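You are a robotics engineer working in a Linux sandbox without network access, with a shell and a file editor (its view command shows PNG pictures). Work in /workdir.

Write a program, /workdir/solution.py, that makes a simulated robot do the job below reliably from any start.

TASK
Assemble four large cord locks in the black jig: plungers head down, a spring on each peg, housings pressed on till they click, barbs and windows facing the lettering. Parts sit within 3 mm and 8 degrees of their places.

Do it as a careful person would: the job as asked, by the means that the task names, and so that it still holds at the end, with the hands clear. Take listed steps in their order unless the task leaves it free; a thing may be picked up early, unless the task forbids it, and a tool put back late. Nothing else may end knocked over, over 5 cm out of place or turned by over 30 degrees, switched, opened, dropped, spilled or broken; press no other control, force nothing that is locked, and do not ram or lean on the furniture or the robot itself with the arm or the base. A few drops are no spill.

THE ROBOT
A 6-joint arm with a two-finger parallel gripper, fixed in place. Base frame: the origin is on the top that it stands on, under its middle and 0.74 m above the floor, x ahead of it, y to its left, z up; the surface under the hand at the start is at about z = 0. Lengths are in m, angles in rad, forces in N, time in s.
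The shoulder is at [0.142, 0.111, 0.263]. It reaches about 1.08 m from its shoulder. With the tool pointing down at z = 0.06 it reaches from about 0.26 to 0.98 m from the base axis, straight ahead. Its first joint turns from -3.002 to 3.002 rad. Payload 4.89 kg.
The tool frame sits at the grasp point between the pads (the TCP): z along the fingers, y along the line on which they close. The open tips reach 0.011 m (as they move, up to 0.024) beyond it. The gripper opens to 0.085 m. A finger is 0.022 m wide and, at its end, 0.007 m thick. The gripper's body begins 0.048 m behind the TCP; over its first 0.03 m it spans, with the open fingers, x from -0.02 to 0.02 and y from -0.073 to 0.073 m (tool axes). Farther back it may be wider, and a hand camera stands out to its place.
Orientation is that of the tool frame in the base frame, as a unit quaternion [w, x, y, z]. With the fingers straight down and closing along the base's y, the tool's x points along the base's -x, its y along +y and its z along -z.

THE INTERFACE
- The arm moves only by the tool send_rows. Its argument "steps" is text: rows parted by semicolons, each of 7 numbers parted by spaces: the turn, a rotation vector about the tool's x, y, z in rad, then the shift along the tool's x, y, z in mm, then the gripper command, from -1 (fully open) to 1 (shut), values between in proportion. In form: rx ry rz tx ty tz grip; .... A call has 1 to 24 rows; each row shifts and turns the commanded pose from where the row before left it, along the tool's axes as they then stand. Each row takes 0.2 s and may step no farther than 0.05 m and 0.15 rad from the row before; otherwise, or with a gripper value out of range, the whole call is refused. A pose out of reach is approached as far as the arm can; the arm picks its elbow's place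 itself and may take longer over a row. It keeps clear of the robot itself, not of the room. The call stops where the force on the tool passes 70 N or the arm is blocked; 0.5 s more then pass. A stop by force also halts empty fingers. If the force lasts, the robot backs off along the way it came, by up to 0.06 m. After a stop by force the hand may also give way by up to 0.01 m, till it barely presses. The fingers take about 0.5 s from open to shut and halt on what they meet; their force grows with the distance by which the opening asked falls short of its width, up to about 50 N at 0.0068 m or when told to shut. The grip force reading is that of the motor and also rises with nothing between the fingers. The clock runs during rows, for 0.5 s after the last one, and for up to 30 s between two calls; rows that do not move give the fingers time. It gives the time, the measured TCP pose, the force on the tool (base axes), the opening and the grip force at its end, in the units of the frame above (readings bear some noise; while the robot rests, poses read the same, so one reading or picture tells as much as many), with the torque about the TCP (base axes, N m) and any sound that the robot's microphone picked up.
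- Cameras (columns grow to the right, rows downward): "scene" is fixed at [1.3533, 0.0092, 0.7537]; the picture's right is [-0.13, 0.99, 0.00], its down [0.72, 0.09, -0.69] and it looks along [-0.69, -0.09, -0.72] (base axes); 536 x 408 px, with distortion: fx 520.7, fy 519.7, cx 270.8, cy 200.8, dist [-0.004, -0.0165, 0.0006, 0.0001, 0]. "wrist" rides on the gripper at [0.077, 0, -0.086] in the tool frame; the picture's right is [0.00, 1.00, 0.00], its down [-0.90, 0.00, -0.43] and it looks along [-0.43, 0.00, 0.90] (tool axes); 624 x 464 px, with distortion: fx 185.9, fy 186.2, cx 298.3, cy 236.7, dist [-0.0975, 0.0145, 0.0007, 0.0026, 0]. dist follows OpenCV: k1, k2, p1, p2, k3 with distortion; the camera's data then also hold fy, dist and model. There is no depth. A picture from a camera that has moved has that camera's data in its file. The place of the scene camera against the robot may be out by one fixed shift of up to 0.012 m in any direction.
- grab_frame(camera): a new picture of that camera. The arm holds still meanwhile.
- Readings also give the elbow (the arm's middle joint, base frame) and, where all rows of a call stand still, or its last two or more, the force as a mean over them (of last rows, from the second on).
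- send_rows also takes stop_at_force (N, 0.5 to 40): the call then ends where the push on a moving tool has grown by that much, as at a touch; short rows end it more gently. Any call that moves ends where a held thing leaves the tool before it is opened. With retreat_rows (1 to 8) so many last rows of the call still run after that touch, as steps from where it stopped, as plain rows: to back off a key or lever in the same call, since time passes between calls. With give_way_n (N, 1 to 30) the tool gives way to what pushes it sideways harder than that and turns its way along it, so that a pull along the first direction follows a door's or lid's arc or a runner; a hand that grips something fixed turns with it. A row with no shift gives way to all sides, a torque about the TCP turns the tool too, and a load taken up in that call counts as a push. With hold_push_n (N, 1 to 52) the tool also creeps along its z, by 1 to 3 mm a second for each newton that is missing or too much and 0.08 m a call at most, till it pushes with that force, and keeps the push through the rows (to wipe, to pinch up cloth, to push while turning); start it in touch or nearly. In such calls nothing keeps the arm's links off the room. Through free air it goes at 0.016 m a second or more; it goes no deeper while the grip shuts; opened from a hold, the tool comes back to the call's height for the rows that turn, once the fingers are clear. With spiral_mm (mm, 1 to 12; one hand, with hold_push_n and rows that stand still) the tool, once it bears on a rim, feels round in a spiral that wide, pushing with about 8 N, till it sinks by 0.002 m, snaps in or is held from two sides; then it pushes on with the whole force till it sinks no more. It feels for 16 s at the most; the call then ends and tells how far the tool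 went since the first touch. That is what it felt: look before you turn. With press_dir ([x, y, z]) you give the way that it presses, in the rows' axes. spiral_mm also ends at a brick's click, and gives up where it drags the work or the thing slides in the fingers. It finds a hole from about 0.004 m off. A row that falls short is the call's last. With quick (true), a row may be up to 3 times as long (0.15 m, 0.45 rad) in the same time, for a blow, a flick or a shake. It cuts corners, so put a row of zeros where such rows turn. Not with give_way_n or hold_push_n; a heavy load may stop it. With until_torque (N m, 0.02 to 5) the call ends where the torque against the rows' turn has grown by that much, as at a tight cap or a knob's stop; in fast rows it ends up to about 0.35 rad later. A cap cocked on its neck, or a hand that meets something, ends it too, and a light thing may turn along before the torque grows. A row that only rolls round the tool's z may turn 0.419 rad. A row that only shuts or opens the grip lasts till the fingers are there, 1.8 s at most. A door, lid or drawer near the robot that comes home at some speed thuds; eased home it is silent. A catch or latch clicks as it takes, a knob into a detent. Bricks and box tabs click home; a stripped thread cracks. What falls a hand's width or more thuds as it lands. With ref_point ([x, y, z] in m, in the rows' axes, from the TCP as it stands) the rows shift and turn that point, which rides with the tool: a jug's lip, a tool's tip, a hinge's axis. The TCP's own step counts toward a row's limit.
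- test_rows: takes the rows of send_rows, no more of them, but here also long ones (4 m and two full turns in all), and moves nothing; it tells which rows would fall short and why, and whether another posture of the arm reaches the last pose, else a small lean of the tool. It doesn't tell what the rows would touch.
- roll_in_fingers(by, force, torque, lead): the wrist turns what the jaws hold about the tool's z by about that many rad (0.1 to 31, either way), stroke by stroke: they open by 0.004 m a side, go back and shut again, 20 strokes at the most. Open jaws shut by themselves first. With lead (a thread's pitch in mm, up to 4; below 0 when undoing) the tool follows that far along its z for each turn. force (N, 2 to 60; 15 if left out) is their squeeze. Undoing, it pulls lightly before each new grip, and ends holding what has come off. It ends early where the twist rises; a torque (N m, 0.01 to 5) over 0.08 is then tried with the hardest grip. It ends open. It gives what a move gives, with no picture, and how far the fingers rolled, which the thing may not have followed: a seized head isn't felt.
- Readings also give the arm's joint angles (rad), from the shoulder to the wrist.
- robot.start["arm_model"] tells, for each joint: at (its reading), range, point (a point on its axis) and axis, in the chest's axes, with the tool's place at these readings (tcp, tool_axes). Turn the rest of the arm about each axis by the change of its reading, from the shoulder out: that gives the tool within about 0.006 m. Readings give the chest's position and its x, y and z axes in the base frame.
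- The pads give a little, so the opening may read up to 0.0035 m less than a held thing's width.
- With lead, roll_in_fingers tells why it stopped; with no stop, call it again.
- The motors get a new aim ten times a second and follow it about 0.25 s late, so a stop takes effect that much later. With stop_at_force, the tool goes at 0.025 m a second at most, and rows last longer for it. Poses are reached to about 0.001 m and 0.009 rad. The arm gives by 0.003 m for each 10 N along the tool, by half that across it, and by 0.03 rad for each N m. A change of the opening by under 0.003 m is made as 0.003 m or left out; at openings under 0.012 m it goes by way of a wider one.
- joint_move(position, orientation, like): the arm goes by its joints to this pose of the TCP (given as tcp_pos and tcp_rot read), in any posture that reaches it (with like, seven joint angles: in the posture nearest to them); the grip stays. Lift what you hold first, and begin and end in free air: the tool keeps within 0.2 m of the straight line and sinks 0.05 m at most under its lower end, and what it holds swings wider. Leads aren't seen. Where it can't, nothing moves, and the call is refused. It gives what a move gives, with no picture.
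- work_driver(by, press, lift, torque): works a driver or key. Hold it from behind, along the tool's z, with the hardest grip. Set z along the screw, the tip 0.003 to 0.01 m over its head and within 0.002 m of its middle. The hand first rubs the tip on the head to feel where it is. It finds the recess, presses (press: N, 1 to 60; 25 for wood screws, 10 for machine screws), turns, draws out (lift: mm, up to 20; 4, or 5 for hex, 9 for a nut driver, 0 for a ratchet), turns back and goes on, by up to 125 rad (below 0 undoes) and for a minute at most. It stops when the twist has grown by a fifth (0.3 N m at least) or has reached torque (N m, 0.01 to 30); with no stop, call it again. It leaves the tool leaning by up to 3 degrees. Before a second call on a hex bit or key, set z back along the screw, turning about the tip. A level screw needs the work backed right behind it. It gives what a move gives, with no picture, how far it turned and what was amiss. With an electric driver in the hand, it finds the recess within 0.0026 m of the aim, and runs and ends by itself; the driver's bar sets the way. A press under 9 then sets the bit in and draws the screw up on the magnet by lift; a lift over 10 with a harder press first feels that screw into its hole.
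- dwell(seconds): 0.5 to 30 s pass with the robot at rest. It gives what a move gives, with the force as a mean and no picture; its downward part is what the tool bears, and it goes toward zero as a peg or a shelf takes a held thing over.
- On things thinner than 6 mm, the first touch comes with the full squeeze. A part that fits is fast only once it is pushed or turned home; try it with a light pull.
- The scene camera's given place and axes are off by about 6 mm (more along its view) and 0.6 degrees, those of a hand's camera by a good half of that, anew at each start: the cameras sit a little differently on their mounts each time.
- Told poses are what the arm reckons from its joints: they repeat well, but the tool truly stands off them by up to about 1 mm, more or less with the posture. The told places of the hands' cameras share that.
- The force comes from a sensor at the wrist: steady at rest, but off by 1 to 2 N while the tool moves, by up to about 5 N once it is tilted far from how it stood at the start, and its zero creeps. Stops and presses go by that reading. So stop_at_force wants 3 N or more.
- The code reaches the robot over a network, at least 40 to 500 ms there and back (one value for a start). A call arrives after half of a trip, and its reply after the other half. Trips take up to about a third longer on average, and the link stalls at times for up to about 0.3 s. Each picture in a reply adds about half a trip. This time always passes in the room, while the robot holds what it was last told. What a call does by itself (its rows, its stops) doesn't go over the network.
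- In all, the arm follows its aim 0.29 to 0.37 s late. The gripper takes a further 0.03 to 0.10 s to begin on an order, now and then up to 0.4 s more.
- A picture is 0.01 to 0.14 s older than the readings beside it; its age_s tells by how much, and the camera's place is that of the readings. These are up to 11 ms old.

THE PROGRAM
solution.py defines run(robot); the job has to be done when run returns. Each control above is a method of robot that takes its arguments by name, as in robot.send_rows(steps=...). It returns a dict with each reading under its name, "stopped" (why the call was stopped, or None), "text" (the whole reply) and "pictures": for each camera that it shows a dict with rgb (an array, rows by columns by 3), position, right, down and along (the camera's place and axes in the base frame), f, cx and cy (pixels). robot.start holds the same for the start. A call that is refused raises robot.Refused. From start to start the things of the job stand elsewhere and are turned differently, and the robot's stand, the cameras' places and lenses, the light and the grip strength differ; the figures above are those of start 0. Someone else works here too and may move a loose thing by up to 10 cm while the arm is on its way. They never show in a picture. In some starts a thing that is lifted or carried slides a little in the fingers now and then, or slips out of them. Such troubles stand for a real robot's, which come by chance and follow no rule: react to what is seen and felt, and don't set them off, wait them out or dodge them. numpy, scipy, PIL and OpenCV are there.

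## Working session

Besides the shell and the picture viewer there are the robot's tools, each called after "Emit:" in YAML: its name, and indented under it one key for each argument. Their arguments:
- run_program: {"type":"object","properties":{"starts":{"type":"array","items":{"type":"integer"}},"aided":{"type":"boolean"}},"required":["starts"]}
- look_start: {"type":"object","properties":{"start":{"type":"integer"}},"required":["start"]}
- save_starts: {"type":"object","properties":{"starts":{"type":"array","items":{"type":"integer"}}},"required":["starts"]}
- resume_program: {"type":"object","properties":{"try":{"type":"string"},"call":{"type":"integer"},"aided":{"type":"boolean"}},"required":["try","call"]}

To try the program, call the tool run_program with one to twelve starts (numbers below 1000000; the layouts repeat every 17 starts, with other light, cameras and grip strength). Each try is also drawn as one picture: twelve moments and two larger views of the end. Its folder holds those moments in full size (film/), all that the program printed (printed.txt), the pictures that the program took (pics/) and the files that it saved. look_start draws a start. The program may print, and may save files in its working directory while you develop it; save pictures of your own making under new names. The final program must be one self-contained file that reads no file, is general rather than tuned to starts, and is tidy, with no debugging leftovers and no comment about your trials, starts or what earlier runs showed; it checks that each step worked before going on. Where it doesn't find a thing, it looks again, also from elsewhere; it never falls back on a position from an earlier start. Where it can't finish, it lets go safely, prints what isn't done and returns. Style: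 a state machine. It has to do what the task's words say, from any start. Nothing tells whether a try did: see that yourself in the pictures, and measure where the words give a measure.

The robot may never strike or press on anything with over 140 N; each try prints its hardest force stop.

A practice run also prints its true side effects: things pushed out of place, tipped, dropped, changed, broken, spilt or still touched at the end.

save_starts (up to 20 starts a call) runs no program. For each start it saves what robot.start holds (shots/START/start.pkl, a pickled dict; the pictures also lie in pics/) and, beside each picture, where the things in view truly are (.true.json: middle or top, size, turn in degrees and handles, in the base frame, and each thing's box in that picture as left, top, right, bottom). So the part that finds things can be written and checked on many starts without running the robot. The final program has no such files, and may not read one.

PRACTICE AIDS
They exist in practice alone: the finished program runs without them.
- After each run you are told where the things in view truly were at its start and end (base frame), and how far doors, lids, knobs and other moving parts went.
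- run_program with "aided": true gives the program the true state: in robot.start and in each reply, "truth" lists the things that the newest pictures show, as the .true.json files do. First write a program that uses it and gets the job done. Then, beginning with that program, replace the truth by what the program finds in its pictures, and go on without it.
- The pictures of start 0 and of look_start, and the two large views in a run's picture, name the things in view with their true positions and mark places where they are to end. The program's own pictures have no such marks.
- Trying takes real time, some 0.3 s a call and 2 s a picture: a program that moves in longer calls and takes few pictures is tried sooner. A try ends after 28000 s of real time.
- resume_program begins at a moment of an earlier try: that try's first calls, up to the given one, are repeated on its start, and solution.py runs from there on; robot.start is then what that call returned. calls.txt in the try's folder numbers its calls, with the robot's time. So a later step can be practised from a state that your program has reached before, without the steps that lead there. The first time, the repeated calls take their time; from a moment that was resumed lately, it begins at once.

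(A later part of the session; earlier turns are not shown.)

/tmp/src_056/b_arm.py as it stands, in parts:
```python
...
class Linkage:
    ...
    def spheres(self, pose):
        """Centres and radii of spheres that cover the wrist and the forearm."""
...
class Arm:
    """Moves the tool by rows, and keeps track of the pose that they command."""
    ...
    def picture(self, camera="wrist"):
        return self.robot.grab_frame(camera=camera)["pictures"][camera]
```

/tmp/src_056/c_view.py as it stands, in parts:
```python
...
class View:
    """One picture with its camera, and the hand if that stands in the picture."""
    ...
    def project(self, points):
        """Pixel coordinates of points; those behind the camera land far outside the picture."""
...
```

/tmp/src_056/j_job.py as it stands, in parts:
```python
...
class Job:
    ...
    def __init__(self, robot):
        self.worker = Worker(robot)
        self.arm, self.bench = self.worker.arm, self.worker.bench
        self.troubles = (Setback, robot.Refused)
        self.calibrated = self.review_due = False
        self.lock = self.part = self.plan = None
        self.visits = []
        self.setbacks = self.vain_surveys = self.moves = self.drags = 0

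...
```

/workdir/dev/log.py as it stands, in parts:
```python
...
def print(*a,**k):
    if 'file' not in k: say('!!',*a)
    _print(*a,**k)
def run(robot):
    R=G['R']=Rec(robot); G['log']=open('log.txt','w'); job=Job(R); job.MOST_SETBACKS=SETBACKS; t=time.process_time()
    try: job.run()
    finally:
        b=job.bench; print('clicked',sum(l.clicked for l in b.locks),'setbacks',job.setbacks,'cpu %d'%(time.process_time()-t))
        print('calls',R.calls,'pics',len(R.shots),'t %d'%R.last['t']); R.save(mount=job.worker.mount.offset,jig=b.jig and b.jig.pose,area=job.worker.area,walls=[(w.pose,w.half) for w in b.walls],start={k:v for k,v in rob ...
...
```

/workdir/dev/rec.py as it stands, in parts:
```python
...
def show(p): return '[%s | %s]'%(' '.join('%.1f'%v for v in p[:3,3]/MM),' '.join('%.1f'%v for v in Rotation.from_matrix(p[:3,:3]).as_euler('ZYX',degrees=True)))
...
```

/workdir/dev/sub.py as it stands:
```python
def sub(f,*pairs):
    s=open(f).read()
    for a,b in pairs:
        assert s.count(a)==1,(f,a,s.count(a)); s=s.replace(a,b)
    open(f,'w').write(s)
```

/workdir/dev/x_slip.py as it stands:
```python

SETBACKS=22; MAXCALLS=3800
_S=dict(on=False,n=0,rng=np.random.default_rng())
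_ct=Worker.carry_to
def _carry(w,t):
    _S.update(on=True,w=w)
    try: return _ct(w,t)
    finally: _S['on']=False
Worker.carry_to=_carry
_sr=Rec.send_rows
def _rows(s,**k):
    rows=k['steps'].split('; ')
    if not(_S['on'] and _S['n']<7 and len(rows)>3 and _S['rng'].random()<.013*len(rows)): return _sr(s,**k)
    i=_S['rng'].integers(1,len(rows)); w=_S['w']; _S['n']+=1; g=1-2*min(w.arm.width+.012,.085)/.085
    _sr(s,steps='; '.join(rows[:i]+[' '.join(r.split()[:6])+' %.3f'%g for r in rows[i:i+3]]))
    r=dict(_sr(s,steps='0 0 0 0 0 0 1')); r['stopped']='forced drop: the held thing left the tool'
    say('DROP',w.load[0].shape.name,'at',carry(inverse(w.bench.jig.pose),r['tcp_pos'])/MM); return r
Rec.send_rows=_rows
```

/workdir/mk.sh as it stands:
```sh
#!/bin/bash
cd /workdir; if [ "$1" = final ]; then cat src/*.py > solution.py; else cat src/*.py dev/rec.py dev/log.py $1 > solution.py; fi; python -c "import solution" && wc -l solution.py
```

```bash
cd /workdir && cat src/f_scene.py src/f_springs.py
```

```text
# ---------------------------------------------------------------- finding things on the table

def mosaic(views, channel, points, boxes=()):
    """The least and the mean value that the views have for these points; nan where none sees them."""
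    values = np.array([np.full(points.shape[:-1], np.nan)] + [view.look_up(channel, points, boxes) for view in views])
    count = np.isfinite(values).sum(0)
    return np.fmin.reduce(values), np.nansum(values, 0) / np.where(count, count, np.nan)


def find_bars(block, plan, views, yaws, count=1):
    """The places on the plan that a long block's colour fills best, each with how well."""
    image = ramp(np.nan_to_num(mosaic(views, block.colour, plan.at(block.size[2] - 2 * MM))[1]), *block.tone)
    if block.colour == "wood":
        image *= ramp(np.nan_to_num(mosaic(views, "white", plan.at(block.size[2]))[1]), 0.5, 0.3)
        image *= ramp(np.nan_to_num(mosaic(views, "wood", plan.at(block.size[2]))[1]), 1.2, 0.9)
    length, width = block.size[:2]
    scores = []
    for yaw in yaws:
        inner = plan.bar_mean(image, yaw, length, width)
        sides = (plan.bar_mean(image, yaw, length, width + 0.024) * (width + 0.024) - inner * width) / 0.024
        ends = (plan.bar_mean(image, yaw, length + 0.06, width) * (length + 0.06) - inner * length) / 0.06
        scores.append(inner - 0.7 * sides - 0.3 * ends)
    best, which = np.max(scores, 0), np.argmax(scores, 0)
    found = []
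    for _ in range(count):
        cell = np.unravel_index(best.argmax(), best.shape)
        pose = on_table(*plan.points[cell][:2], yaws[which[cell]])
        found.append((best[cell], pose))
        best[Box(pose, (-length, -width, -1), (length, width, 1)).distance(plan.points) < 0] = 0
    return found


def fit_block(block, pose, views, boxes=()):
    return fit_pose(block, pose, views, spread_of(10, 0.1, 0.05, 5), (6, 4, 3, 2, 1.5, 1.5), boxes)


def measure_wooden_rack(pose, views, boxes):
    """Whichever of the wooden racks fits best near a rough pose."""
    def best(starts):
        return max((fit_block(block, start, views, boxes) for block, start in starts), key=lambda rack: rack.agreement)

    pose = best((PLUNGER_RACK, pose @ on_table(0, y * MM, yaw * DEG)) for y, yaw in product((-8, 0, 8), (-4, 4))).pose
    return best(product((PLUNGER_RACK, HOUSING_RACK), [pose @ shift(x * MM) for x in (-24, -12, 0, 12, 24)]))


def find_racks(plan, views, boxes):
    yaws = np.arange(0, 180, 3) * DEG
    red = [fit_block(SPRING_RACK, pose, views, boxes) for score, pose in find_bars(SPRING_RACK, plan, views, yaws) if score > 0.4]
    wooden = (rack for score, pose in find_bars(PLUNGER_RACK, plan, views, yaws, count=4)
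              for rack in [measure_wooden_rack(pose, views, boxes)] if score > 0.3 or rack.agreement > 0.5)
    return red + list(islice(wooden, 2))


def covered_table(plan, views):
    """The cells where no view shows bare table."""
    foreign = np.nan_to_num(mosaic(views, "foreign", plan.at(0))[0], nan=2.0)
    return cv2.medianBlur(foreign.astype(np.float32), 3) > 0.9


def broad(mask, plan, radius):
    """Those patches of a mask that a disc fits into, small gaps aside."""
    mask = cv2.morphologyEx(mask.astype(np.uint8), cv2.MORPH_CLOSE, disc(4 * MM / plan.pitch))
    return cv2.morphologyEx(mask, cv2.MORPH_OPEN, disc(radius / plan.pitch)) > 0


def find_leaflet(plan, views, near):
    """Boxes for the leaning board and the wall behind it; its foot is the edge of a broad pale patch near a point."""
    pale = broad(np.nan_to_num(mosaic(views, "white", plan.at(0))[0]) > 0.35, plan, 12 * MM)
    feet = []
    for contour in cv2.findContours(pale.astype(np.uint8), cv2.RETR_EXTERNAL, cv2.CHAIN_APPROX_NONE)[0]:
        if cv2.contourArea(contour) * plan.pitch ** 2 > 0.015:
            rim = plan.points[contour[:, 0, 1], contour[:, 0, 0]]
            for yaw in np.arange(0, 360, 1) * DEG:
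                pose = on_table(*near[:2], yaw)
                x, y, _ = carry(inverse(pose), rim).T
                foot = np.percentile(x, 5)
                on_foot = np.abs(x - foot) < 4 * MM
                if foot > 0.03 and np.median(x) - foot < 0.25:
                    feet.append((np.sum(on_foot) * np.exp(-foot / 0.2), pose @ shift(np.median(x[on_foot])), y[on_foot]))
    if not feet:
        return []
    _, pose, along = max(feet, key=lambda foot: foot[0])
    spare = 0.015 + max(0.42 - np.ptp(along), 0)
    return [Box(pose @ turn(-EY * 61 * DEG), (0, along.min() - spare, -0.1), (0.31, along.max() + spare, 0)),
            Box(pose, (0.19, -2, -1), (1, 2, 2))]


def find_clutter(plan, views, blocks, walls, known_bulk):
    """Points that fill the space of unknown things, the cells that are bare, and the cells that bulky things take.

    What is not seen, on the plan or around it, counts as taken by something bulky.
    """
    covered = covered_table(plan, views) | known_bulk
    unknown = covered & ~np.any([plan.footprint(block.points(), 5 * MM) for block in blocks], 0)
    bulky = plan.grown(broad(unknown, plan, 24 * MM), 12 * MM) & unknown | known_bulk
    tall = plan.grown(bulky, 6 * MM)
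    for wall in walls:
        tall &= ~plan.footprint(wall.corners(), 18 * MM)
    rim = tall & plan.grown(~tall, 4 * MM)
    sparse = np.zeros(plan.shape, bool)
    sparse[::4, ::4] = True
    points = [plan.at(0.012)[unknown & ~plan.grown(bulky, 6 * MM)], plan.at(0.085)[tall & sparse]]
    points += [plan.at(height)[rim] for height in np.arange(0.013, 0.086, 0.018)]
    around = lattice(plan.low - 0.2, 0.2 - plan.low, 0.015)
    points.append(carry(plan.pose, np.insert(around[(np.abs(around) > -plan.low).any(-1)], 2, 0.085, 1)))
    return np.concatenate(points), ~covered, bulky


def lettering_contrast(jig, views):
    """How much more the jig's -y side than its +y side bears a pale line of writing, with black above and below it."""
    contrasts = []
    for side in (-1, 1):
        face = carry(jig.pose, lattice((-0.06, side * JIG.size[1] / 2, 0.002), (0.06, side * JIG.size[1] / 2, 0.018), 1 * MM))
        lights = [view.look_up("light", face)[:, 0] for view in views if side * unit(view.eye - jig.place) @ jig.pose[:3, 1] > 0.3]
        lines = [np.log(light[:, 5:11].mean(1) / np.maximum(light[:, :2].mean(1), light[:, 14:].mean(1))) for light in lights]
        contrasts.append(max([np.nanmedian(line) for line in lines if np.isfinite(line).mean() > 0.5], default=0.15))
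    return contrasts[0] - contrasts[1]


def slot_offset(jig, views):
    """How far along the jig its dark slots lie from where its outline puts them."""
    shifts = np.arange(-7, 7, 0.1) * MM
    band = lattice((0.6, -2, 0), (2.2, 2, 0), 0.8).reshape(-1, 3) * MM
    contrasts = []
    for view, slot, end in product(views, SLOTS, (-1, 1)):
        edge = np.c_[slot + end * SLOT_LENGTH / 2 + shifts, 0 * shifts, 0 * shifts + JIG.size[2]][:, None]
        outer, inner = (view.look_up("light", carry(jig.pose, edge + band * (side, 1, 1))) for side in (end, -end))
        contrasts.append(np.clip(np.log((outer.mean(1) + 0.02) / (inner.mean(1) + 0.02)), -0.5, 0.5))
    return shifts[np.nansum(contrasts, 0).argmax()]


def orientations(shape):
    """Ways that a part can stand or lie on a level top, and ways that it can lean on something."""
    yaws = np.arange(0, 360, 12) * DEG
    level = [turn(EZ * yaw) for yaw in yaws[:15]] + [turn(EZ * yaw) @ turn(EX * np.pi / 2) for yaw in yaws]
    spins = np.arange(0, 360 if shape is PLUNGER else 180, 22.5) * DEG
    leaning = [turn(EZ * yaw) @ turn(EX * (90 - lean) * DEG) @ turn(EY * spin)
               for lean, count in ((20, 8), (40, 12), (60, 16), (78, 18))
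               for yaw in np.arange(count) * 2 * np.pi / count for spin in spins]
    return np.array(level)[:, :3, :3], np.array(leaning)[:, :3, :3]


class WhitePatch:
    """The space around a white speck, with how white the views see each place in it."""
    PITCH = 1.5 * MM

    def __init__(self, centre, ground, views, boxes, others):
        self.centre, self.ground, self.others = centre, ground, others
        self.views = sorted((view for view in views if np.isfinite(view.look_up("speck", centre[None], boxes)[0])),
                            key=lambda view: np.linalg.norm(view.eye - centre))[:6]
        self.low = np.r_[centre[:2] - 48 * MM, ground - 6 * MM]
        self.grid = lattice(self.low, self.low + np.array([96, 96, 57]) * MM, self.PITCH)
        self.boxes = [box for box in boxes if box.distance(centre) < 0.09]
        least, mean = mosaic(self.views, "speck", self.grid, self.boxes)
        self.white = np.nan_to_num((least + mean) / 2, nan=0.25).astype(np.float32)
        for other in others:
            self.white[other.shape.solid(carry(inverse(other.pose), self.grid))] = 0.25
        self.white[self.grid[..., 2] < ground] = 0.25

    def guesses(self, shape, turns, count):
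        """The poses in which the shape is white inside and not outside, the best few that differ."""
        column = self.white[:, :, 4:].max(2)
        near = np.linalg.norm(self.grid[:, :, 0, :2] - self.centre[:2], axis=-1) < 20 * MM
        cells = thinned(np.argwhere(near & (column > 0.5 * column[near].max())), 200)
        strides = np.array(self.white.strides) // self.white.itemsize
        flat, bases = self.white.ravel(), cells @ strides[:2]
        rated = []
        for axes in turns:
            height = self.ground + shape.resting_height(axes)
            core, shell = (np.rint((points @ axes.T + EZ * (height - self.low[2])) / self.PITCH).astype(int) @ strides
                           for points in (shape.core, shape.shell))
            score = flat[bases[:, None] + core].mean(1) - flat[bases[:, None] + shell].mean(1)
            rated.append((score.max(), frame(axes, np.r_[self.grid[(*cells[score.argmax()], 0)][:2], height])))
        chosen = []
        for _, pose in sorted(rated, key=lambda entry: -entry[0])[:12 * count]:
            if all(np.linalg.norm(gap(pose @ flip, other)[3:]) > 25 * DEG for other in chosen for flip in shape.flips):
                chosen.append(pose)
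        return chosen[:count]

    def overlap(self, thing):
        """How well the part's silhouettes and the white in the pictures cover each other."""
        both = either = 0.0
        to_part = inverse(thing.pose)
        for view in self.views[:4]:
            sight = unit(thing.place - view.eye)
            across = unit(np.cross(sight, EX))
            reach = np.linalg.norm(thing.shape.half) + 6 * MM
            window = lattice((-reach,) * 2, (reach,) * 2, reach / 18).reshape(-1, 2)
            points = thing.place + window[np.hypot(*window.T) < reach] @ [across, np.cross(sight, across)]
            white = view.look_up("speck", points)
            inside = thing.shape.covers(carry(to_part, view.eye), carry(to_part, points))
            usable = np.isfinite(white) & ~view.hidden(points, self.boxes)
            for other in self.others:
                if np.linalg.norm(other.place - thing.place) < 0.06:
                    back = inverse(other.pose)
                    usable &= inside | ~other.shape.covers(carry(back, view.eye), carry(back, points))
            both += (white * inside)[usable].sum()
            either += np.maximum(white, inside)[usable].sum()
        return both / (either + 1)

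    def fitted(self, shape, pose, leaning):
        """The part as it fits best near a pose, with a merit between 0 and 1. One view alone proves little."""
        spread = spread_of(4, 2, 25, 25) if leaning else spread_of(5, 0.5, 1, 25)
        thing = fit_pose(shape, pose, self.views, spread, (5, 4, 3, 2, 1.5, 1, 1), self.boxes)
        thing.merit = np.sqrt(thing.agreement * self.overlap(thing)) - 0.04 * leaning - 0.2 * (len(self.views) < 2)
        return thing

    def fits(self, leaning):
        return [self.fitted(shape, pose, leaning) for shape in (PLUNGER, HOUSING)
                for pose in self.guesses(shape, orientations(shape)[leaning], 6 if leaning else 2)]


def white_map(plan, views, bench):
    """For each cell, how much the views agree on something white above it that is not a checked lock."""
    floor, boxes = bench.floor(plan), bench.boxes()
    for view in views:
        view.mark_specks(bench.jig.boxes())
    white = np.zeros(plan.shape, np.float32)
    for height in np.array([3, 7, 13, 20]) * MM:
        level = np.nan_to_num(mosaic(views, "speck", plan.at(floor[..., None] + height), boxes)[0])
        white = np.maximum(white, level * bench.open_table(plan, height))
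    for part in bench.checked:
        white[plan.footprint(part.points(), 6 * MM)] = 0
    return cv2.GaussianBlur(white, (0, 0), 3.5 * MM / plan.pitch)


def find_parts(plan, views, bench, thorough):
    """The white parts that lie loose on the plan. Leaning poses are tried beside known things or, if thorough, anywhere."""
    white, found = white_map(plan, views, bench), []
    for _ in range(24):
        cell = np.unravel_index(white.argmax(), white.shape)
        if white[cell] < 0.2:
            break
        spot = plan.points[cell]
        white[apart(plan.points, spot) < 14 * MM] = 0
        patches = [WhitePatch(spot + EZ * (ground + 0.012), ground, views, bench.boxes(), found + bench.checked)
                   for ground in bench.floors_near(spot, 0.0)]
        patches = [patch for patch in patches if patch.views]
        things = [thing for patch in patches for thing in patch.fits(leaning=False)]
        things += [patch.fitted(part.shape, part.pose, part.off_level() > 2 * MM) for patch in patches[:1] for part in bench.loose
                   if part.shape is not SPRING and apart(part.place, spot) < 14 * MM]
        props = bench.blocks + [part for part in found + bench.loose if part.merit > LIKELY]
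        propped = any(apart(prop.points(), spot).min() < 22 * MM for prop in props)
        if (thorough or propped) and all(thing.merit < 0.78 for thing in things):
            things += [thing for patch in patches for thing in patch.fits(leaning=True)]
        thing = max(things, key=lambda thing: thing.merit, default=None)
        if thing and thing.merit > 0.35:
            found.append(thing)
            white[plan.footprint(thing.points(), 9 * MM)] = 0
    return [thing for thing in found
            if not any(part.shape is thing.shape and apart(part.place, thing.place) < 5 * MM for part in bench.fitted)
            and not any(thing.merit < min(other.merit, LIKELY) and apart(other.place, thing.place) < 14 * MM for other in found)]


class SteelPatch:
    """What the views show of thin grey things around a point, each on a small screen across its line of sight."""

    def __init__(self, centre, views, boxes):
        self.centre, self.screens = centre, []
        views = sorted((view for view in views if np.isfinite(view.look_up("steel", centre[None], boxes)[0])),
                       key=lambda view: np.linalg.norm(view.eye - centre))
        for view in views[:4]:
            sight = unit(centre - view.eye)
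            across = unit(np.cross(sight, EX))
            axes = np.array([across, np.cross(sight, across)])
            pixel = np.linalg.norm(centre - view.eye) / view.focal[0]
            window = lattice((-0.024,) * 2, (0.024,) * 2, max(0.7 * pixel, 0.6 * MM)).reshape(-1, 2)
            steel = view.look_up("steel", centre + window @ axes)
            known = np.isfinite(steel)
            self.screens.append((view.eye, axes, window[known], steel[known], pixel + 0.3 * MM))

    def compare(self, place, axis):
        """For each screen: what it shows, what such a spring would cover, and the distance from its axis."""
        radius, _, half_length = SPRING.half
        for eye, axes, window, steel, blur in self.screens:
            rays = place + np.outer((-1, 1), half_length * axis) - eye
            a, b = rays @ axes.T * np.linalg.norm(self.centre - eye) / (rays @ unit(self.centre - eye))[:, None]
            reach = max(np.linalg.norm(b - a) / 2 - radius * (1 - abs(axis @ unit(place - eye))), 0.0)
            offset, along = window - (a + b) / 2, unit(b - a)
            distance = np.linalg.norm(offset - np.clip(offset @ along, -reach, reach)[:, None] * along, axis=1)
            yield steel, ramp(radius - distance, -blur, blur), distance

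    def merit(self, place, axis):
        shares = [np.minimum(steel, cover)[distance < 8 * MM].sum() / (np.maximum(steel, cover)[distance < 8 * MM].sum() + 1)
                  for steel, cover, distance in self.compare(place, axis)]
        return (np.mean(shares) + min(shares)) / 2

    def refine(self, place, axis, free):
        """Moves the spring onto the pictures; of its three shifts and three turns, only the free ones change."""
        def placed(values):
            step = np.zeros(6)
            step[free] = values - 10
            return place + step[:3] * MM, turn(step[3:] * 0.1)[:3, :3] @ axis

        def residuals(values):
            return np.concatenate([cover - steel for steel, cover, _ in self.compare(*placed(values))])

        return placed(least_squares(residuals, np.full(len(free), 10.0), method="lm", diff_step=0.005, max_nfev=70).x)

    def level_fit(self, guesses, height, floors):
        """The best of the guesses, refined, and set on a floor if it is near one."""
        place, axis = max(guesses, key=lambda guess: self.merit(*guess))
        turns = [] if axis[2] else [5]
        place, axis = self.refine(place, axis, [0, 1, 2] + turns)
        level = min(np.add(floors, height), key=lambda level: abs(level - place[2]))
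        return self.refine(np.r_[place[:2], level], axis, [0, 1] + turns) if abs(level - place[2]) < 3 * MM else (place, axis)

    def best_spring(self, floors):
        """The spring that explains the patch best: standing, lying or, if that is clearly better, leaning."""
        standing = [(self.centre - EZ * drop * MM, EZ) for drop in (0, 3, 6, 9)]
        lying = [(self.centre + axis * slide * MM, axis) for yaw in np.arange(0, 180, 15) * DEG
                 for axis in [turn(EZ * yaw)[:3, 0]] for slide in (-5, 0, 5)]
        fits = [self.level_fit(standing, SPRING.half[2], floors), self.level_fit(lying, SPRING.half[0], floors)]
        rated = [(self.merit(*fit), *fit) for fit in fits]
        for place, axis in [self.refine(*fit, list(range(6))) for fit in fits]:
            if 0.1 < abs(axis[2]) < 0.96:
                rated.append((self.merit(place, axis) - 0.06, place, axis * np.sign(axis[2])))
        merit, place, axis = max(rated, key=lambda entry: entry[0])
        return Thing(SPRING, on_table(*place[:2], np.arctan2(axis[1], axis[0]), place[2]) @ turn(EY * slant(axis)), merit=merit)


def steel_map(plan, views, bench):
    """For each cell, how much the views agree on something thin and grey above it, and at what height."""
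    known = bench.fitted + [part for part in bench.loose if (bench.on_pin(part) if part.shape is SPRING else part.merit > LIKELY)]
    for view in views:
        view.mark_steel([box for part in known for box in part.boxes()])
    floor, boxes = bench.floor(plan), bench.boxes()
    heights = np.array([floor + height for height in np.array([2, 8, 15]) * MM])
    levels = []
    for height in heights:
        least, mean = np.nan_to_num(mosaic(views, "steel", plan.at(height[..., None]), boxes))
        levels.append(cv2.GaussianBlur(least * 0.7 + mean * 0.3, (0, 0), 1.3 * MM / plan.pitch))
    steel = np.max(levels, 0) * bench.open_table(plan, 0.0)
    return steel, np.take_along_axis(heights, np.argmax(levels, 0)[None], 0)[0]


def find_springs(plan, views, bench, count, fixtures=0.0):
    """The likeliest springs that are off their pins, at most so many. Fixtures is a steel map of what to overlook."""
    steel, heights = steel_map(plan, views, bench)
    steel -= fixtures
    found = []
    for _ in range(count):
        cell = np.unravel_index(steel.argmax(), steel.shape)
        if steel[cell] < 0.25:
            break
        steel[apart(plan.points, plan.points[cell]) < 11 * MM] = 0
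        patch = SteelPatch(plan.points[cell] + EZ * heights[cell], views, bench.boxes())
        if len(patch.screens) > 1:
            found.append(patch.best_spring(bench.floors_near(patch.centre, 6 * MM)))
    found.sort(key=lambda spring: -spring.merit)
    return [spring for index, spring in enumerate(found) if spring.merit > 0.25 and -2 * MM < spring.place[2] < 0.05
            and not bench.on_pin(spring) and all(apart(spring.place, other.place) > 8 * MM for other in found[:index])]


def pin_is_bare(place, views):
    """Whether the views lack the pale column that a spring at this place would raise above its pin."""
    contrasts = []
    for view in views:
        sight = place - view.eye
        if unit(sight)[2] > -0.95 and np.linalg.norm(sight) < 0.36:
            across = np.outer((-5.5, -1, 0, 1, 5.5), unit(np.cross(sight, EZ)))
            white = view.look_up("white", place + (np.linspace(4.5, 8, 5)[:, None, None] * EZ + across) * MM).mean(0)
            contrasts += [white[1:4].mean() - white[[0, 4]].max()] if np.isfinite(white).all() else []
    return bool(contrasts) and np.median(contrasts) < 0.3
```

```bash
cd /workdir && python - <<'EOF'
exec(open('dev/sub.py').read())
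sub('src/j_job.py',("        self.troubles = (Setback, robot.Refused)\n","        self.troubles = (Setback, robot.Refused, ValueError, cv2.error)  # the last two: pictures that give no answer\n"))
s=open('dev/log.py').read()
if 'job.troubles' not in s:
    s=s.replace("job.MOST_SETBACKS=SETBACKS;","job.MOST_SETBACKS=SETBACKS; job.troubles=job.troubles[:2];"); open('dev/log.py','w').write(s)
EOF
awk '{ if (length($0)>130) print FILENAME": "FNR": "length($0) }' src/*.py; python -m pyflakes --version 2>/dev/null; du -sh runs; df -h /workdir | tail -1; ./mk.sh dev/x_slip.py
```

```text
src/c_view.py: 210: 134
src/f_scene.py: 114: 131
src/g_plan.py: 183: 138
src/h_look.py: 102: 132
src/h_look.py: 178: 132
24G	runs
/dev/vda        252G   26G   56G  32% /
2561 solution.py
```

Emit:
run_program:
  starts: [206,207,208,209,210,211]
  aided: true

```text
start 206: the program ran to its end; ended at 3399 s after 1910 calls; force stops 0; side effects: none; picture: runs/057_start206/film.png
truly, at the start (base frame, m): large lock plunger middle [0.794, -0.33, 0.012], turned -42.0 degrees; large lock spring middle [0.642, -0.111, 0.023], turned 179.0 degrees; large lock plunger middle [0.639, 0.046, 0.012], turned 155.0 degrees; large lock spring middle [0.604, -0.111, 0.023], turned 179.0 degrees; large lock plunger middle [0.611, -0.24, 0.012], turned 57.0 degrees; large lock plunger middle [0.811, 0.023, 0.012], turned 84.0 degrees; large lock spring middle [0.528, -0.109, 0.023], turned 179.0 degrees; large lock housing middle [0.716, -0.025, 0.007], turned -161.0 degrees; large lock housing middle [0.745, -0.157, 0.007], turned 164.0 degrees; large lock housing middle [0.589, -0.051, 0.007], turned -43.0 degrees; large lock housing middle [0.602, -0.144, 0.007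], turned 175.0 degrees; red cord tip middle [0.308, -0.214, 0.006], turned -180.0 degrees; white cord tip middle [0.263, -0.214, 0.006], turned 180.0 degrees; red cord tip middle [0.349, -0.214, 0.006], turned 180.0 degrees; white cord tip middle [0.222, -0.214, 0.006], turned -180.0 degrees; yellow cord tip middle [0.394, -0.214, 0.006], turned -180.0 degrees
truly, at the end (base frame, m): large lock plunger middle [0.78, -0.195, 0.028], turned -180.0 degrees; large lock plunger middle [0.625, -0.195, 0.028], turned 180.0 degrees; large lock plunger middle [0.729, -0.195, 0.028], turned -180.0 degrees; large lock plunger middle [0.677, -0.195, 0.028], turned -180.0 degrees; large lock housing middle [0.625, -0.195, 0.037], turned 180.0 degrees; large lock housing middle [0.78, -0.195, 0.037], turned -180.0 degrees; large lock housing middle [0.677, -0.195, 0.037], turned 180.0 degrees; large lock housing middle [0.729, -0.195, 0.037], turned -180.0 degrees; plunger rack middle [0.808, -0.1, 0.007], turned 180.0 degrees; spring rack middle [0.586, -0.11, 0.011], turned 179.0 degrees; housing rack middle [0.703, -0.285, 0.011], turned 180.0 degrees; yellow cord tip middle [0.435, -0.214, 0.006], turned 180.0 degrees; yellow drawcord middle [0.415, -0.128, 0.003]; yellow cord tip middle [0.394, -0.214, 0.006], turned -180.0 degrees; leaflet middle [0.713, -0.469, 0.133], turned 180.0 degrees; red cord tip middle [0.349, -0.214, 0.006], turned 180.0 degrees
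fit: the part has slipped from the fingers
take_off: the spring does not sit as it should
move: the spring is not in the fingers as it should be
fit: the part has slipped from the fingers
take_off: the spring does not sit as it should
fit: the part has slipped from the fingers
take_off: the spring does not sit as it should
fit: the part has slipped from the fingers
fit: the spring is not in the fingers as it should be
fit: the part has slipped from the fingers
fit: the part has slipped from the fingers
fit: the part has slipped from the fingers
move: the part has slipped from the fingers
clicked 4 setbacks 13 cpu 291
calls 1910 pics 510 t 3399

start 207: the program ran to its end; ended at 4121 s after 2065 calls; force stops 0; side effects: none; picture: runs/057_start207/film.png
truly, at the start (base frame, m): large lock plunger middle [0.949, 0.012, 0.012], turned 123.0 degrees; large lock plunger middle [0.773, -0.005, 0.012], turned -64.0 degrees; large lock spring middle [0.58, -0.029, 0.023], turned 174.0 degrees; large lock plunger middle [0.774, -0.093, 0.012], turned 145.0 degrees; large lock plunger middle [0.959, -0.204, 0.012], turned 132.0 degrees; large lock spring middle [0.504, -0.021, 0.023], turned 174.0 degrees; large lock housing middle [0.906, -0.202, 0.012], turned 116.0 degrees; large lock housing middle [0.883, -0.166, 0.007], turned 84.0 degrees; large lock housing middle [0.541, -0.141, 0.007], turned 134.0 degrees; large lock housing middle [0.786, -0.284, 0.007], turned -64.0 degrees; yellow cord tip middle [0.435, -0.164, 0.006], turned 180.0 degrees; yellow cord tip middle [0.394, -0.164, 0.006], turned -180.0 degrees; red cord tip middle [0.349, -0.164, 0.006], turned 180.0 degrees; red cord tip middle [0.308, -0.164, 0.006], turned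 -180.0 degrees; yellow drawcord middle [0.415, -0.078, 0.003]; white cord tip middle [0.263, -0.164, 0.006], turned 180.0 degrees
truly, at the end (base frame, m): large lock plunger middle [0.677, -0.145, 0.028], turned 180.0 degrees; large lock plunger middle [0.729, -0.145, 0.028], turned 180.0 degrees; large lock plunger middle [0.781, -0.145, 0.028], turned -180.0 degrees; large lock plunger middle [0.625, -0.145, 0.028], turned -180.0 degrees; large lock housing middle [0.729, -0.145, 0.037], turned -180.0 degrees; large lock housing middle [0.781, -0.145, 0.037], turned 180.0 degrees; large lock housing middle [0.677, -0.145, 0.037], turned -180.0 degrees; large lock housing middle [0.625, -0.145, 0.037], turned 180.0 degrees; plunger rack middle [0.808, -0.05, 0.007], turned 180.0 degrees; spring rack middle [0.561, -0.027, 0.011], turned 174.0 degrees; housing rack middle [0.791, -0.215, 0.011], turned 176.0 degrees; yellow cord tip middle [0.435, -0.164, 0.006], turned 180.0 degrees; yellow drawcord middle [0.415, -0.078, 0.003]; yellow cord tip middle [0.394, -0.164, 0.006], turned -180.0 degrees; leaflet middle [0.713, -0.419, 0.133], turned 180.0 degrees; red cord tip middle [0.349, -0.164, 0.006], turned 180.0 degrees
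fit: the part has slipped from the fingers
fit: the part has slipped from the fingers
fit: the part has slipped from the fingers
take_off: the plunger does not sit as it should
fit: the part has slipped from the fingers
move: the part has slipped from the fingers
fit: stopped above the jig
move: the part has slipped from the fingers
move: the part has slipped from the fingers
move: the part has slipped from the fingers
move: the part has slipped from the fingers
move: the part has slipped from the fingers
fit: the part has slipped from the fingers
clicked 4 setbacks 13 cpu 313
calls 2065 pics 494 t 4121

start 208: the program ran to its end; ended at 5351 s after 2411 calls; force stops 0; side effects: none; picture: runs/057_start208/film.png
truly, at the start (base frame, m): large lock plunger middle [0.909, -0.07, 0.012], turned 88.0 degrees; large lock plunger middle [0.716, -0.286, 0.012], turned 129.0 degrees; large lock spring middle [0.715, -0.069, 0.023], turned 173.0 degrees; large lock plunger middle [0.496, -0.241, 0.012], turned 127.0 degrees; large lock plunger middle [0.521, -0.316, 0.012], turned 35.0 degrees; large lock spring middle [0.639, -0.059, 0.023], turned 173.0 degrees; large lock housing middle [0.748, -0.381, 0.007], turned 31.0 degrees; large lock housing middle [0.69, -0.373, 0.007], turned -43.0 degrees; large lock housing middle [0.536, -0.069, 0.007], turned -151.0 degrees; large lock housing middle [0.847, -0.362, 0.007], turned -23.0 degrees; white cord tip middle [0.263, -0.264, 0.006], turned 180.0 degrees; red cord tip middle [0.308, -0.264, 0.006], turned -180.0 degrees; white cord tip middle [0.222, -0.264, 0.006], turned -180.0 degrees; red cord tip middle [0.349, -0.264, 0.006], turned 180.0 degrees; blue cord tip middle [0.176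, -0.264, 0.006], turned 180.0 degrees; yellow cord tip middle [0.394, -0.264, 0.006], turned -180.0 degrees
truly, at the end (base frame, m): large lock plunger middle [0.78, -0.245, 0.028], turned 180.0 degrees; large lock plunger middle [0.729, -0.245, 0.028], turned -180.0 degrees; large lock housing middle [0.625, -0.245, 0.037], turned -180.0 degrees; large lock housing middle [0.729, -0.245, 0.037], turned 180.0 degrees; large lock housing middle [0.677, -0.245, 0.037], turned -180.0 degrees; large lock housing middle [0.78, -0.245, 0.037], turned 179.0 degrees; spring rack middle [0.699, -0.067, 0.011], turned 173.0 degrees; plunger rack middle [0.807, -0.15, 0.007], turned -180.0 degrees; housing rack middle [0.702, -0.335, 0.011], turned 180.0 degrees; yellow cord tip middle [0.435, -0.264, 0.006], turned 180.0 degrees; yellow drawcord middle [0.415, -0.178, 0.003]; yellow cord tip middle [0.394, -0.264, 0.006], turned -180.0 degrees; leaflet middle [0.713, -0.519, 0.133], turned 180.0 degrees; red cord tip middle [0.349, -0.264, 0.006], turned 180.0 degrees; red drawcord middle [0.328, -0.178, 0.003]; red cord tip middle [0.308, -0.264, 0.006], turned -180.0 degrees
fit: the part has slipped from the fingers
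fit: the part has slipped from the fingers
take_off: the plunger does not sit as it should
fit: the part has slipped from the fingers
move: something is in the way of the fingers
take_off: the plunger does not sit as it should
fit: the part has slipped from the fingers
fit: the part has slipped from the fingers
fit: the part has slipped from the fingers
move: the part has slipped from the fingers
fit: the part has slipped from the fingers
fit: the part has slipped from the fingers
take_off: the spring does not sit as it should
fit: the part has slipped from the fingers
move: the part has slipped from the fingers
fit: the part has slipped from the fingers
clicked 4 setbacks 16 cpu 527
calls 2411 pics 660 t 5351

start 209: the program ran to its end; ended at 2557 s after 1424 calls; force stops 0; side effects: none; picture: runs/057_start209/film.png
truly, at the start (base frame, m): large lock plunger middle [0.82, -0.001, 0.012], turned 66.0 degrees; large lock spring middle [0.643, -0.049, 0.023], turned -176.0 degrees; large lock plunger middle [0.565, -0.001, 0.012], turned -150.0 degrees; large lock spring middle [0.606, -0.052, 0.023], turned -176.0 degrees; large lock plunger middle [0.513, -0.182, 0.012], turned 90.0 degrees; large lock spring middle [0.568, -0.055, 0.023], turned -176.0 degrees; large lock plunger middle [0.892, -0.126, 0.012], turned -80.0 degrees; large lock spring middle [0.53, -0.058, 0.023], turned -176.0 degrees; large lock housing middle [0.558, -0.189, 0.007], turned -160.0 degrees; large lock housing middle [0.73, -0.093, 0.007], turned 31.0 degrees; large lock housing middle [0.469, -0.019, 0.007], turned -25.0 degrees; large lock housing middle [0.675, 0.011, 0.007], turned 105.0 degrees; red cord tip middle [0.349, -0.164, 0.006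], turned 180.0 degrees; red cord tip middle [0.308, -0.164, 0.006], turned -180.0 degrees; yellow cord tip middle [0.394, -0.164, 0.006], turned -180.0 degrees; white cord tip middle [0.263, -0.164, 0.006], turned 180.0 degrees
truly, at the end (base frame, m): large lock plunger middle [0.729, -0.145, 0.028], turned 180.0 degrees; large lock plunger middle [0.677, -0.145, 0.028], turned -180.0 degrees; large lock plunger middle [0.625, -0.145, 0.028], turned -180.0 degrees; large lock housing middle [0.729, -0.145, 0.037], turned 180.0 degrees; large lock housing middle [0.625, -0.145, 0.037], turned 180.0 degrees; large lock housing middle [0.78, -0.145, 0.037], turned 179.0 degrees; large lock housing middle [0.677, -0.145, 0.037], turned 180.0 degrees; spring rack middle [0.587, -0.053, 0.011], turned -176.0 degrees; plunger rack middle [0.826, -0.055, 0.007], turned 180.0 degrees; housing rack middle [0.703, -0.235, 0.011], turned 180.0 degrees; yellow cord tip middle [0.435, -0.164, 0.006], turned 180.0 degrees; yellow drawcord middle [0.415, -0.078, 0.003]; yellow cord tip middle [0.394, -0.164, 0.006], turned -180.0 degrees; leaflet middle [0.817, -0.404, 0.133], turned 178.0 degrees; red cord tip middle [0.349, -0.164, 0.006], turned 180.0 degrees; red drawcord middle [0.328, -0.078, 0.003]
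fit: the part has slipped from the fingers
fit: the part has slipped from the fingers
move: the part has slipped from the fingers
move: the part has slipped from the fingers
fit: the part has slipped from the fingers
take_off: the plunger does not sit as it should
fit: the part has slipped from the fingers
fit: the part has slipped from the fingers
clicked 4 setbacks 8 cpu 208
calls 1424 pics 367 t 2557

start 210: the program ran to its end; ended at 2886 s after 1421 calls; force stops 0; side effects: none; picture: runs/057_start210/film.png
truly, at the start (base frame, m): large lock plunger middle [0.805, -0.371, 0.012], turned 71.0 degrees; large lock plunger middle [0.77, -0.374, 0.012], turned -69.0 degrees; large lock plunger middle [0.794, -0.318, 0.003], turned 140.0 degrees; large lock plunger middle [0.439, -0.325, 0.012], turned -52.0 degrees; large lock housing middle [0.518, -0.313, 0.01], turned -53.0 degrees; large lock housing middle [0.889, -0.278, 0.007], turned 55.0 degrees; large lock housing middle [0.683, -0.131, 0.007], turned -33.0 degrees; large lock housing middle [0.574, -0.371, 0.007], turned -8.0 degrees; yellow cord tip middle [0.385, -0.314, 0.006], turned 180.0 degrees; yellow cord tip middle [0.344, -0.314, 0.006], turned -180.0 degrees; red cord tip middle [0.299, -0.314, 0.006], turned 180.0 degrees; yellow drawcord middle [0.365, -0.228, 0.003]; red cord tip middle [0.258, -0.314, 0.006], turned -180.0 degrees; red drawcord middle [0.278, -0.228, 0.003]; white cord tip middle [0.213, -0.314, 0.006], turned 180.0 degrees; spring rack middle [0.506, -0.177, 0.011], turned -172.0 degrees
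truly, at the end (base frame, m): large lock housing middle [0.575, -0.295, 0.037], turned 180.0 degrees; large lock housing middle [0.679, -0.295, 0.037], turned -180.0 degrees; large lock housing middle [0.626, -0.295, 0.037], turned -180.0 degrees; large lock housing middle [0.731, -0.295, 0.037], turned 180.0 degrees; plunger rack middle [0.758, -0.2, 0.007], turned 180.0 degrees; spring rack middle [0.506, -0.177, 0.011], turned -172.0 degrees; housing rack middle [0.606, -0.411, 0.011], turned 171.0 degrees; yellow drawcord middle [0.365, -0.228, 0.003]; leaflet middle [0.663, -0.569, 0.133], turned 180.0 degrees; red drawcord middle [0.278, -0.228, 0.003]; red cord tip middle [0.258, -0.314, 0.006], turned -180.0 degrees
fit: the part has slipped from the fingers
move: the part has slipped from the fingers
fit: the part has slipped from the fingers
fit: the part has slipped from the fingers
fit: the part has slipped from the fingers
fit: the part has slipped from the fingers
take_off: the plunger does not sit as it should
fit: the part has slipped from the fingers
clicked 4 setbacks 8 cpu 215
calls 1421 pics 372 t 2885

start 211: the program ran to its end; ended at 3869 s after 2103 calls; force stops 0; side effects: none; picture: runs/057_start211/film.png
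truly, at the start (base frame, m): large lock plunger middle [0.669, -0.109, 0.012], turned -33.0 degrees; large lock plunger middle [1.018, -0.088, 0.012], turned -72.0 degrees; large lock plunger middle [0.477, -0.197, 0.012], turned -163.0 degrees; large lock plunger middle [0.522, -0.097, 0.012], turned 118.0 degrees; large lock housing middle [0.703, 0.037, 0.007], turned -60.0 degrees; large lock housing middle [0.466, -0.01, 0.007], turned -123.0 degrees; large lock housing middle [0.851, -0.028, 0.007], turned -33.0 degrees; large lock housing middle [0.856, -0.179, 0.007], turned -33.0 degrees; red cord tip middle [0.349, -0.164, 0.006], turned 180.0 degrees; red cord tip middle [0.308, -0.164, 0.006], turned -180.0 degrees; yellow cord tip middle [0.394, -0.164, 0.006], turned -180.0 degrees; white cord tip middle [0.263, -0.164, 0.006], turned 180.0 degrees; yellow cord tip middle [0.435, -0.164, 0.006], turned 180.0 degrees; white cord tip middle [0.222, -0.164, 0.006], turned -180.0 degrees; blue cord tip middle [0.176, -0.164, 0.006], turned 180.0 degrees; red drawcord middle [0.328, -0.078, 0.003]
truly, at the end (base frame, m): large lock plunger middle [0.729, -0.145, 0.028], turned 180.0 degrees; large lock plunger middle [0.78, -0.145, 0.028], turned 180.0 degrees; large lock plunger middle [0.677, -0.145, 0.028], turned -180.0 degrees; large lock housing middle [0.625, -0.145, 0.037], turned 180.0 degrees; large lock housing middle [0.729, -0.145, 0.037], turned 180.0 degrees; large lock housing middle [0.677, -0.145, 0.037], turned 180.0 degrees; large lock housing middle [0.78, -0.145, 0.037], turned 180.0 degrees; spring rack middle [0.6, -0.04, 0.011], turned 176.0 degrees; plunger rack middle [0.84, -0.061, 0.007], turned 167.0 degrees; housing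 rack middle [0.703, -0.235, 0.011], turned 180.0 degrees; yellow cord tip middle [0.435, -0.164, 0.006], turned 180.0 degrees; yellow drawcord middle [0.415, -0.078, 0.003]; leaflet middle [0.702, -0.389, 0.133], turned -174.0 degrees; yellow cord tip middle [0.394, -0.164, 0.006], turned -180.0 degrees; red cord tip middle [0.349, -0.164, 0.006], turned 180.0 degrees; red drawcord middle [0.328, -0.078, 0.003]
fit: the part has slipped from the fingers
fit: the part has slipped from the fingers
fit: the part has slipped from the fingers
move: the part has slipped from the fingers
take_off: the plunger does not sit as it should
move: the part has slipped from the fingers
fit: the part has slipped from the fingers
take_off: the spring does not sit as it should
fit: the part has slipped from the fingers
take_off: the spring does not sit as it should
fit: the part has slipped from the fingers
move: the spring is not in the fingers as it should be
move: the part has slipped from the fingers
fit: the part has slipped from the fingers
clicked 4 setbacks 14 cpu 307
calls 2103 pics 552 t 3868
```

```bash
cd /workdir; rm -rf runs/0[0-3]*/pics runs/0[0-2]*/data.pkl; for s in 206 207 208 211; do echo == $s; grep -B6 -A3 '!! \(fit: stopped\|move: the spring is\|move: something\|fit: the spring is\)' runs/057_start$s/log.txt | grep -v '== survey\|== recover' | cut -c1-190; done; grep -c DROP runs/057_*/log.txt
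```

```text
== 206
 356  626 == review 1 spring
 356  626 == clear 1 spring
 362  652 insp spring [709.7 -182.2 31.0 | -90.0 0.0 0.0] 0.56 lead 2.4 gr 22 true [ 710 -183   31] y101 t0 d[ 0.3 -0.8  0. ]
 362  652 == move 1 spring
 362  652 pick w4.3 o16.3 tilt 0 camz 0.00 held [-8.0 0.0 25.2 | 180.0 0.0 180.0] under 32.0
 369  667    STOP stopped in row 3: the held thing left the tool; the commanded pose is now the measured one [] w 0.0 None
 369  667 !! move: the spring is not in the fingers as it should be
 418  738 [('s', 0.9, 604, -109), ('s', 0.9, 642, -110), ('h', 0.87, 602, -143), ('h', 0.87, 589, -50), ('h', 0.84, 716, -24), ('h', 0.83, 745, -156), ('s', 0.53, 710, -182), ('s', 0.34, 625
--
 920 1659 seated spring True [0.6 -0.1 0.0 | 180.0 0.0 0.0] 1.00 lead 2.2 true [ 781 -195   39] y90 t0 d[ 0.7 -1.4  0.5]
 928 1669 seated plunger True [-0.5 -0.2 0.1 | -0.1 0.1 -3.4] 0.71 lead 2.6 true [ 781 -195   28] y-180 t0 d[-0.  -1.5 -0.5]
 934 1680 insp spring [654.0 0.9 9.0 | 89.1 0.0 0.0] 0.68 lead 2.6 gr 0 true [654   0   9] y-161 t0 d[ 0.  -0.9 -0. ]
 934 1680 == fit 1 spring
 934 1680 pick w4.3 o16.3 tilt 0 camz 0.00 held [0.0 0.0 25.2 | 180.0 0.0 180.0] under 10.0
 942 1700    STOP stopped in row 3: the held thing left the tool; the commanded pose is now the measured one [] w 0.0 None
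 942 1700 !! fit: the spring is not in the fingers as it should be
 966 1736 [('h', 0.82, 602, -143), ('h', 0.85, 716, -24), ('h', 0.84, 589, -50), ('h', 0.84, 745, -156), ('s', 0.58, 897, -183), ('s', 0.54, 655, 2), ('s', 0.54, 814, -16)]
== 207
 553 1163    there True 0.76 [0.28 0.26 0.01]
 558 1172    lifted w 6.5 [727.2 72.2 30.7 | -80.5 -0.1 0.1] true [727  73  32] y-80 t2 d[-0.2  0.8 -0.3]
 560 1178    carried w 5.5 [676.5 -146.0 45.3 | -179.9 -0.2 -0.0] true [ 677 -146   43] y-180 t1 d[ 0.5  0.  -3.9]
 566 1189    feel left 8.2 under 37.2 xy [-0.67  0.06] F [-1.3 -0.4  0.9] 
 568 1193    feel left 5.5 under 34.6 xy [ 0.43 -0.04] F [-0.3  0.1  0.8] 
 569 1195    STOP stopped in row 4: the held thing left the tool; the commanded pose is now the measured one [] w 0.0 None
 569 1195 !! fit: stopped above the jig
 600 1246 [('s', 0.9, 617, -34), ('s', 0.9, 580, -30), ('s', 0.9, 542, -26), ('s', 0.9, 504, -22), ('h', 0.83, 786, -285), ('h', 0.72, 883, -166), ('h', 0.84, 541, -141), ('h', 0.76, 907, -2
== 208
 350  840 insp plunger [768.6 -239.2 25.1 | -61.8 0.0 90.0] 0.82 lead 0.0 gr 22 true [ 767 -240   25] y-62 t90 d[-0.2 -0.  -0.1]
 350  840 == move 0 plunger
 350  840 pick w31.6 o43.6 tilt 55 camz 0.82 held [-6.6 0.0 24.7 | 90.0 0.0 -145.0] under 22.5
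 354  851    there True 0.90 [ 0.13  0.14 -0.01]
 356  859    STOP stopped in row 18: the arm was blocked (forearm on something outside); the commanded pose is now the measured one [] w 44.0 None
 356  859    feel left 20.2 under 43.2 xy [ 0.85 -0.91] F [-0.4  0.8 -1.9] 
 356  859 !! move: something is in the way of the fingers
 387  925 [('s', 0.9, 752, -75), ('s', 0.9, 715, -71), ('s', 0.9, 677, -66), ('s', 0.9, 639, -61), ('h', 0.88, 691, -374), ('h', 0.9, 848, -363), ('h', 0.8, 537, -70), ('p', 0.74, 630, -147)
== 211
1271 2355 seated spring True [0.0 0.0 0.0 | 180.0 0.0 0.0] 1.00 lead 2.0 true [ 678 -144   62] y-145 t180 d[ 0.8  0.4 23.5]
1279 2367 seated plunger True [0.1 -0.5 0.0 | 0.1 0.3 -2.4] 0.67 lead 1.6 true [ 677 -145   28] y180 t0 d[ 0.1 -0.4 -0.4]
1285 2380 insp spring [630.1 -48.0 23.0 | -94.1 0.0 0.0] 0.58 lead 1.6 gr 14 true [630 -47  23] y-109 t0 d[-0.1  1.   0. ]
1285 2380 == move 3 spring
1285 2380 pick w4.3 o16.3 tilt 0 camz 0.00 held [0.0 0.0 29.2 | 180.0 0.0 180.0] under 28.0
1293 2401    STOP stopped in row 3: the held thing left the tool; the commanded pose is now the measured one [] w 0.0 None
1293 2401 !! move: the spring is not in the fingers as it should be
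1317 2437 [('h', 0.87, 857, -180), ('h', 0.79, 467, -10), ('h', 0.78, 852, -28), ('h', 0.77, 704, 37), ('s', 0.53, 630, -48)]
runs/057_start206/log.txt:7
runs/057_start207/log.txt:7
runs/057_start208/log.txt:7
runs/057_start209/log.txt:7
runs/057_start210/log.txt:7
runs/057_start211/log.txt:7
```

```bash
cd /workdir && cat > dev/x_peek.py <<'EOF'


def run(robot):
    arm=Arm(robot); np.set_printoptions(precision=3,suppress=True)
    print(robot.start['text'][:700]); c,r=arm.linkage.spheres(arm.pose); print(c); print(show(arm.pose))
    p=arm.picture('scene'); v=View(p); im=cv2.resize(np.ascontiguousarray(p['rgb'][...,::-1]),None,fx=2,fy=2,interpolation=cv2.INTER_CUBIC)
    for q in c: cv2.circle(im,tuple(int(x) for x in v.project(q[None])[0]*2),int(2*.05*v.focal[0]/np.linalg.norm(q-v.eye)),(0,255,0),1)
    cv2.imwrite('peek.png',im)
EOF
./mk.sh dev/x_peek.py; sed -n 354,360p runs/057_start208/calls.txt
```

```text
2551 solution.py
354 851.6 s grab_frame
355 853.6 s send_rows
356 859.0 s send_rows
357 860.3 s send_rows
358 861.7 s send_rows
359 863.3 s send_rows
360 864.6 s send_rows
```

Emit:
resume_program:
  try: "057_start208"
  call: 356
  aided: true

```text
start 208: the program crashed; ended at 859 s after 0 calls; force stops 0; side effects: none; picture: runs/058_start208/film.png
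truly, at the start (base frame, m): large lock plunger middle [0.909, -0.07, 0.012], turned 88.0 degrees; large lock plunger middle [0.716, -0.286, 0.012], turned 129.0 degrees; large lock spring middle [0.715, -0.069, 0.023], turned 173.0 degrees; large lock plunger middle [0.496, -0.241, 0.012], turned 127.0 degrees; large lock plunger middle [0.521, -0.316, 0.012], turned 35.0 degrees; large lock spring middle [0.639, -0.059, 0.023], turned 173.0 degrees; large lock housing middle [0.748, -0.381, 0.007], turned 31.0 degrees; large lock housing middle [0.69, -0.373, 0.007], turned -43.0 degrees; large lock housing middle [0.536, -0.069, 0.007], turned -151.0 degrees; large lock housing middle [0.847, -0.362, 0.007], turned -23.0 degrees; white cord tip middle [0.263, -0.264, 0.006], turned 180.0 degrees; red cord tip middle [0.308, -0.264, 0.006], turned -180.0 degrees; white cord tip middle [0.222, -0.264, 0.006], turned -180.0 degrees; red cord tip middle [0.349, -0.264, 0.006], turned 180.0 degrees; blue cord tip middle [0.176, -0.264, 0.006], turned 180.0 degrees; yellow cord tip middle [0.394, -0.264, 0.006], turned -180.0 degrees
truly, at the end (base frame, m): large lock plunger middle [0.909, -0.07, 0.012], turned 88.0 degrees; large lock spring middle [0.752, -0.074, 0.023], turned 173.0 degrees; large lock plunger middle [0.628, -0.145, 0.003], turned 60.0 degrees; large lock spring middle [0.715, -0.069, 0.023], turned 173.0 degrees; large lock plunger middle [0.496, -0.241, 0.012], turned 127.0 degrees; large lock spring middle [0.677, -0.064, 0.023], turned 173.0 degrees; large lock plunger middle [0.767, -0.24, 0.025], turned -62.0 degrees; large lock spring middle [0.639, -0.059, 0.023], turned 173.0 degrees; large lock housing middle [0.748, -0.381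, 0.007], turned 31.0 degrees; large lock housing middle [0.69, -0.373, 0.007], turned -43.0 degrees; large lock housing middle [0.536, -0.069, 0.007], turned -151.0 degrees; large lock housing middle [0.847, -0.362, 0.007], turned -23.0 degrees; housing rack middle [0.702, -0.335, 0.011], turned 180.0 degrees; plunger rack middle [0.808, -0.15, 0.007], turned 180.0 degrees; spring rack middle [0.696, -0.066, 0.011], turned 173.0 degrees; leaflet middle [0.713, -0.519, 0.133], turned 180.0 degrees
Traceback (most recent call last):
  File "solution.py", line 2548, in run
    print(robot.start['text'][:700]); c,r=arm.linkage.spheres(arm.pose); print(c); print(show(arm.pose))
    ~~~~~^^^^^^^^^^^^^^^^^^^^^^^^^^^
  File "solution.py", line 2535, in print
    if 'file' not in k: say('!!',*a)
                        ~~~^^^^^^^^^
  File "solution.py", line 2504, in say
    def say(*a): print('%4d %4.0f'%(G['R'].calls,G['R'].last['t']),*a,file=G['log'],flush=True)
                                    ~^^^^^
KeyError: 'R'
```

```bash
cd /workdir && sed -i 's/print(/_print(/g' dev/x_peek.py && ./mk.sh dev/x_peek.py
```

```text
2551 solution.py
```

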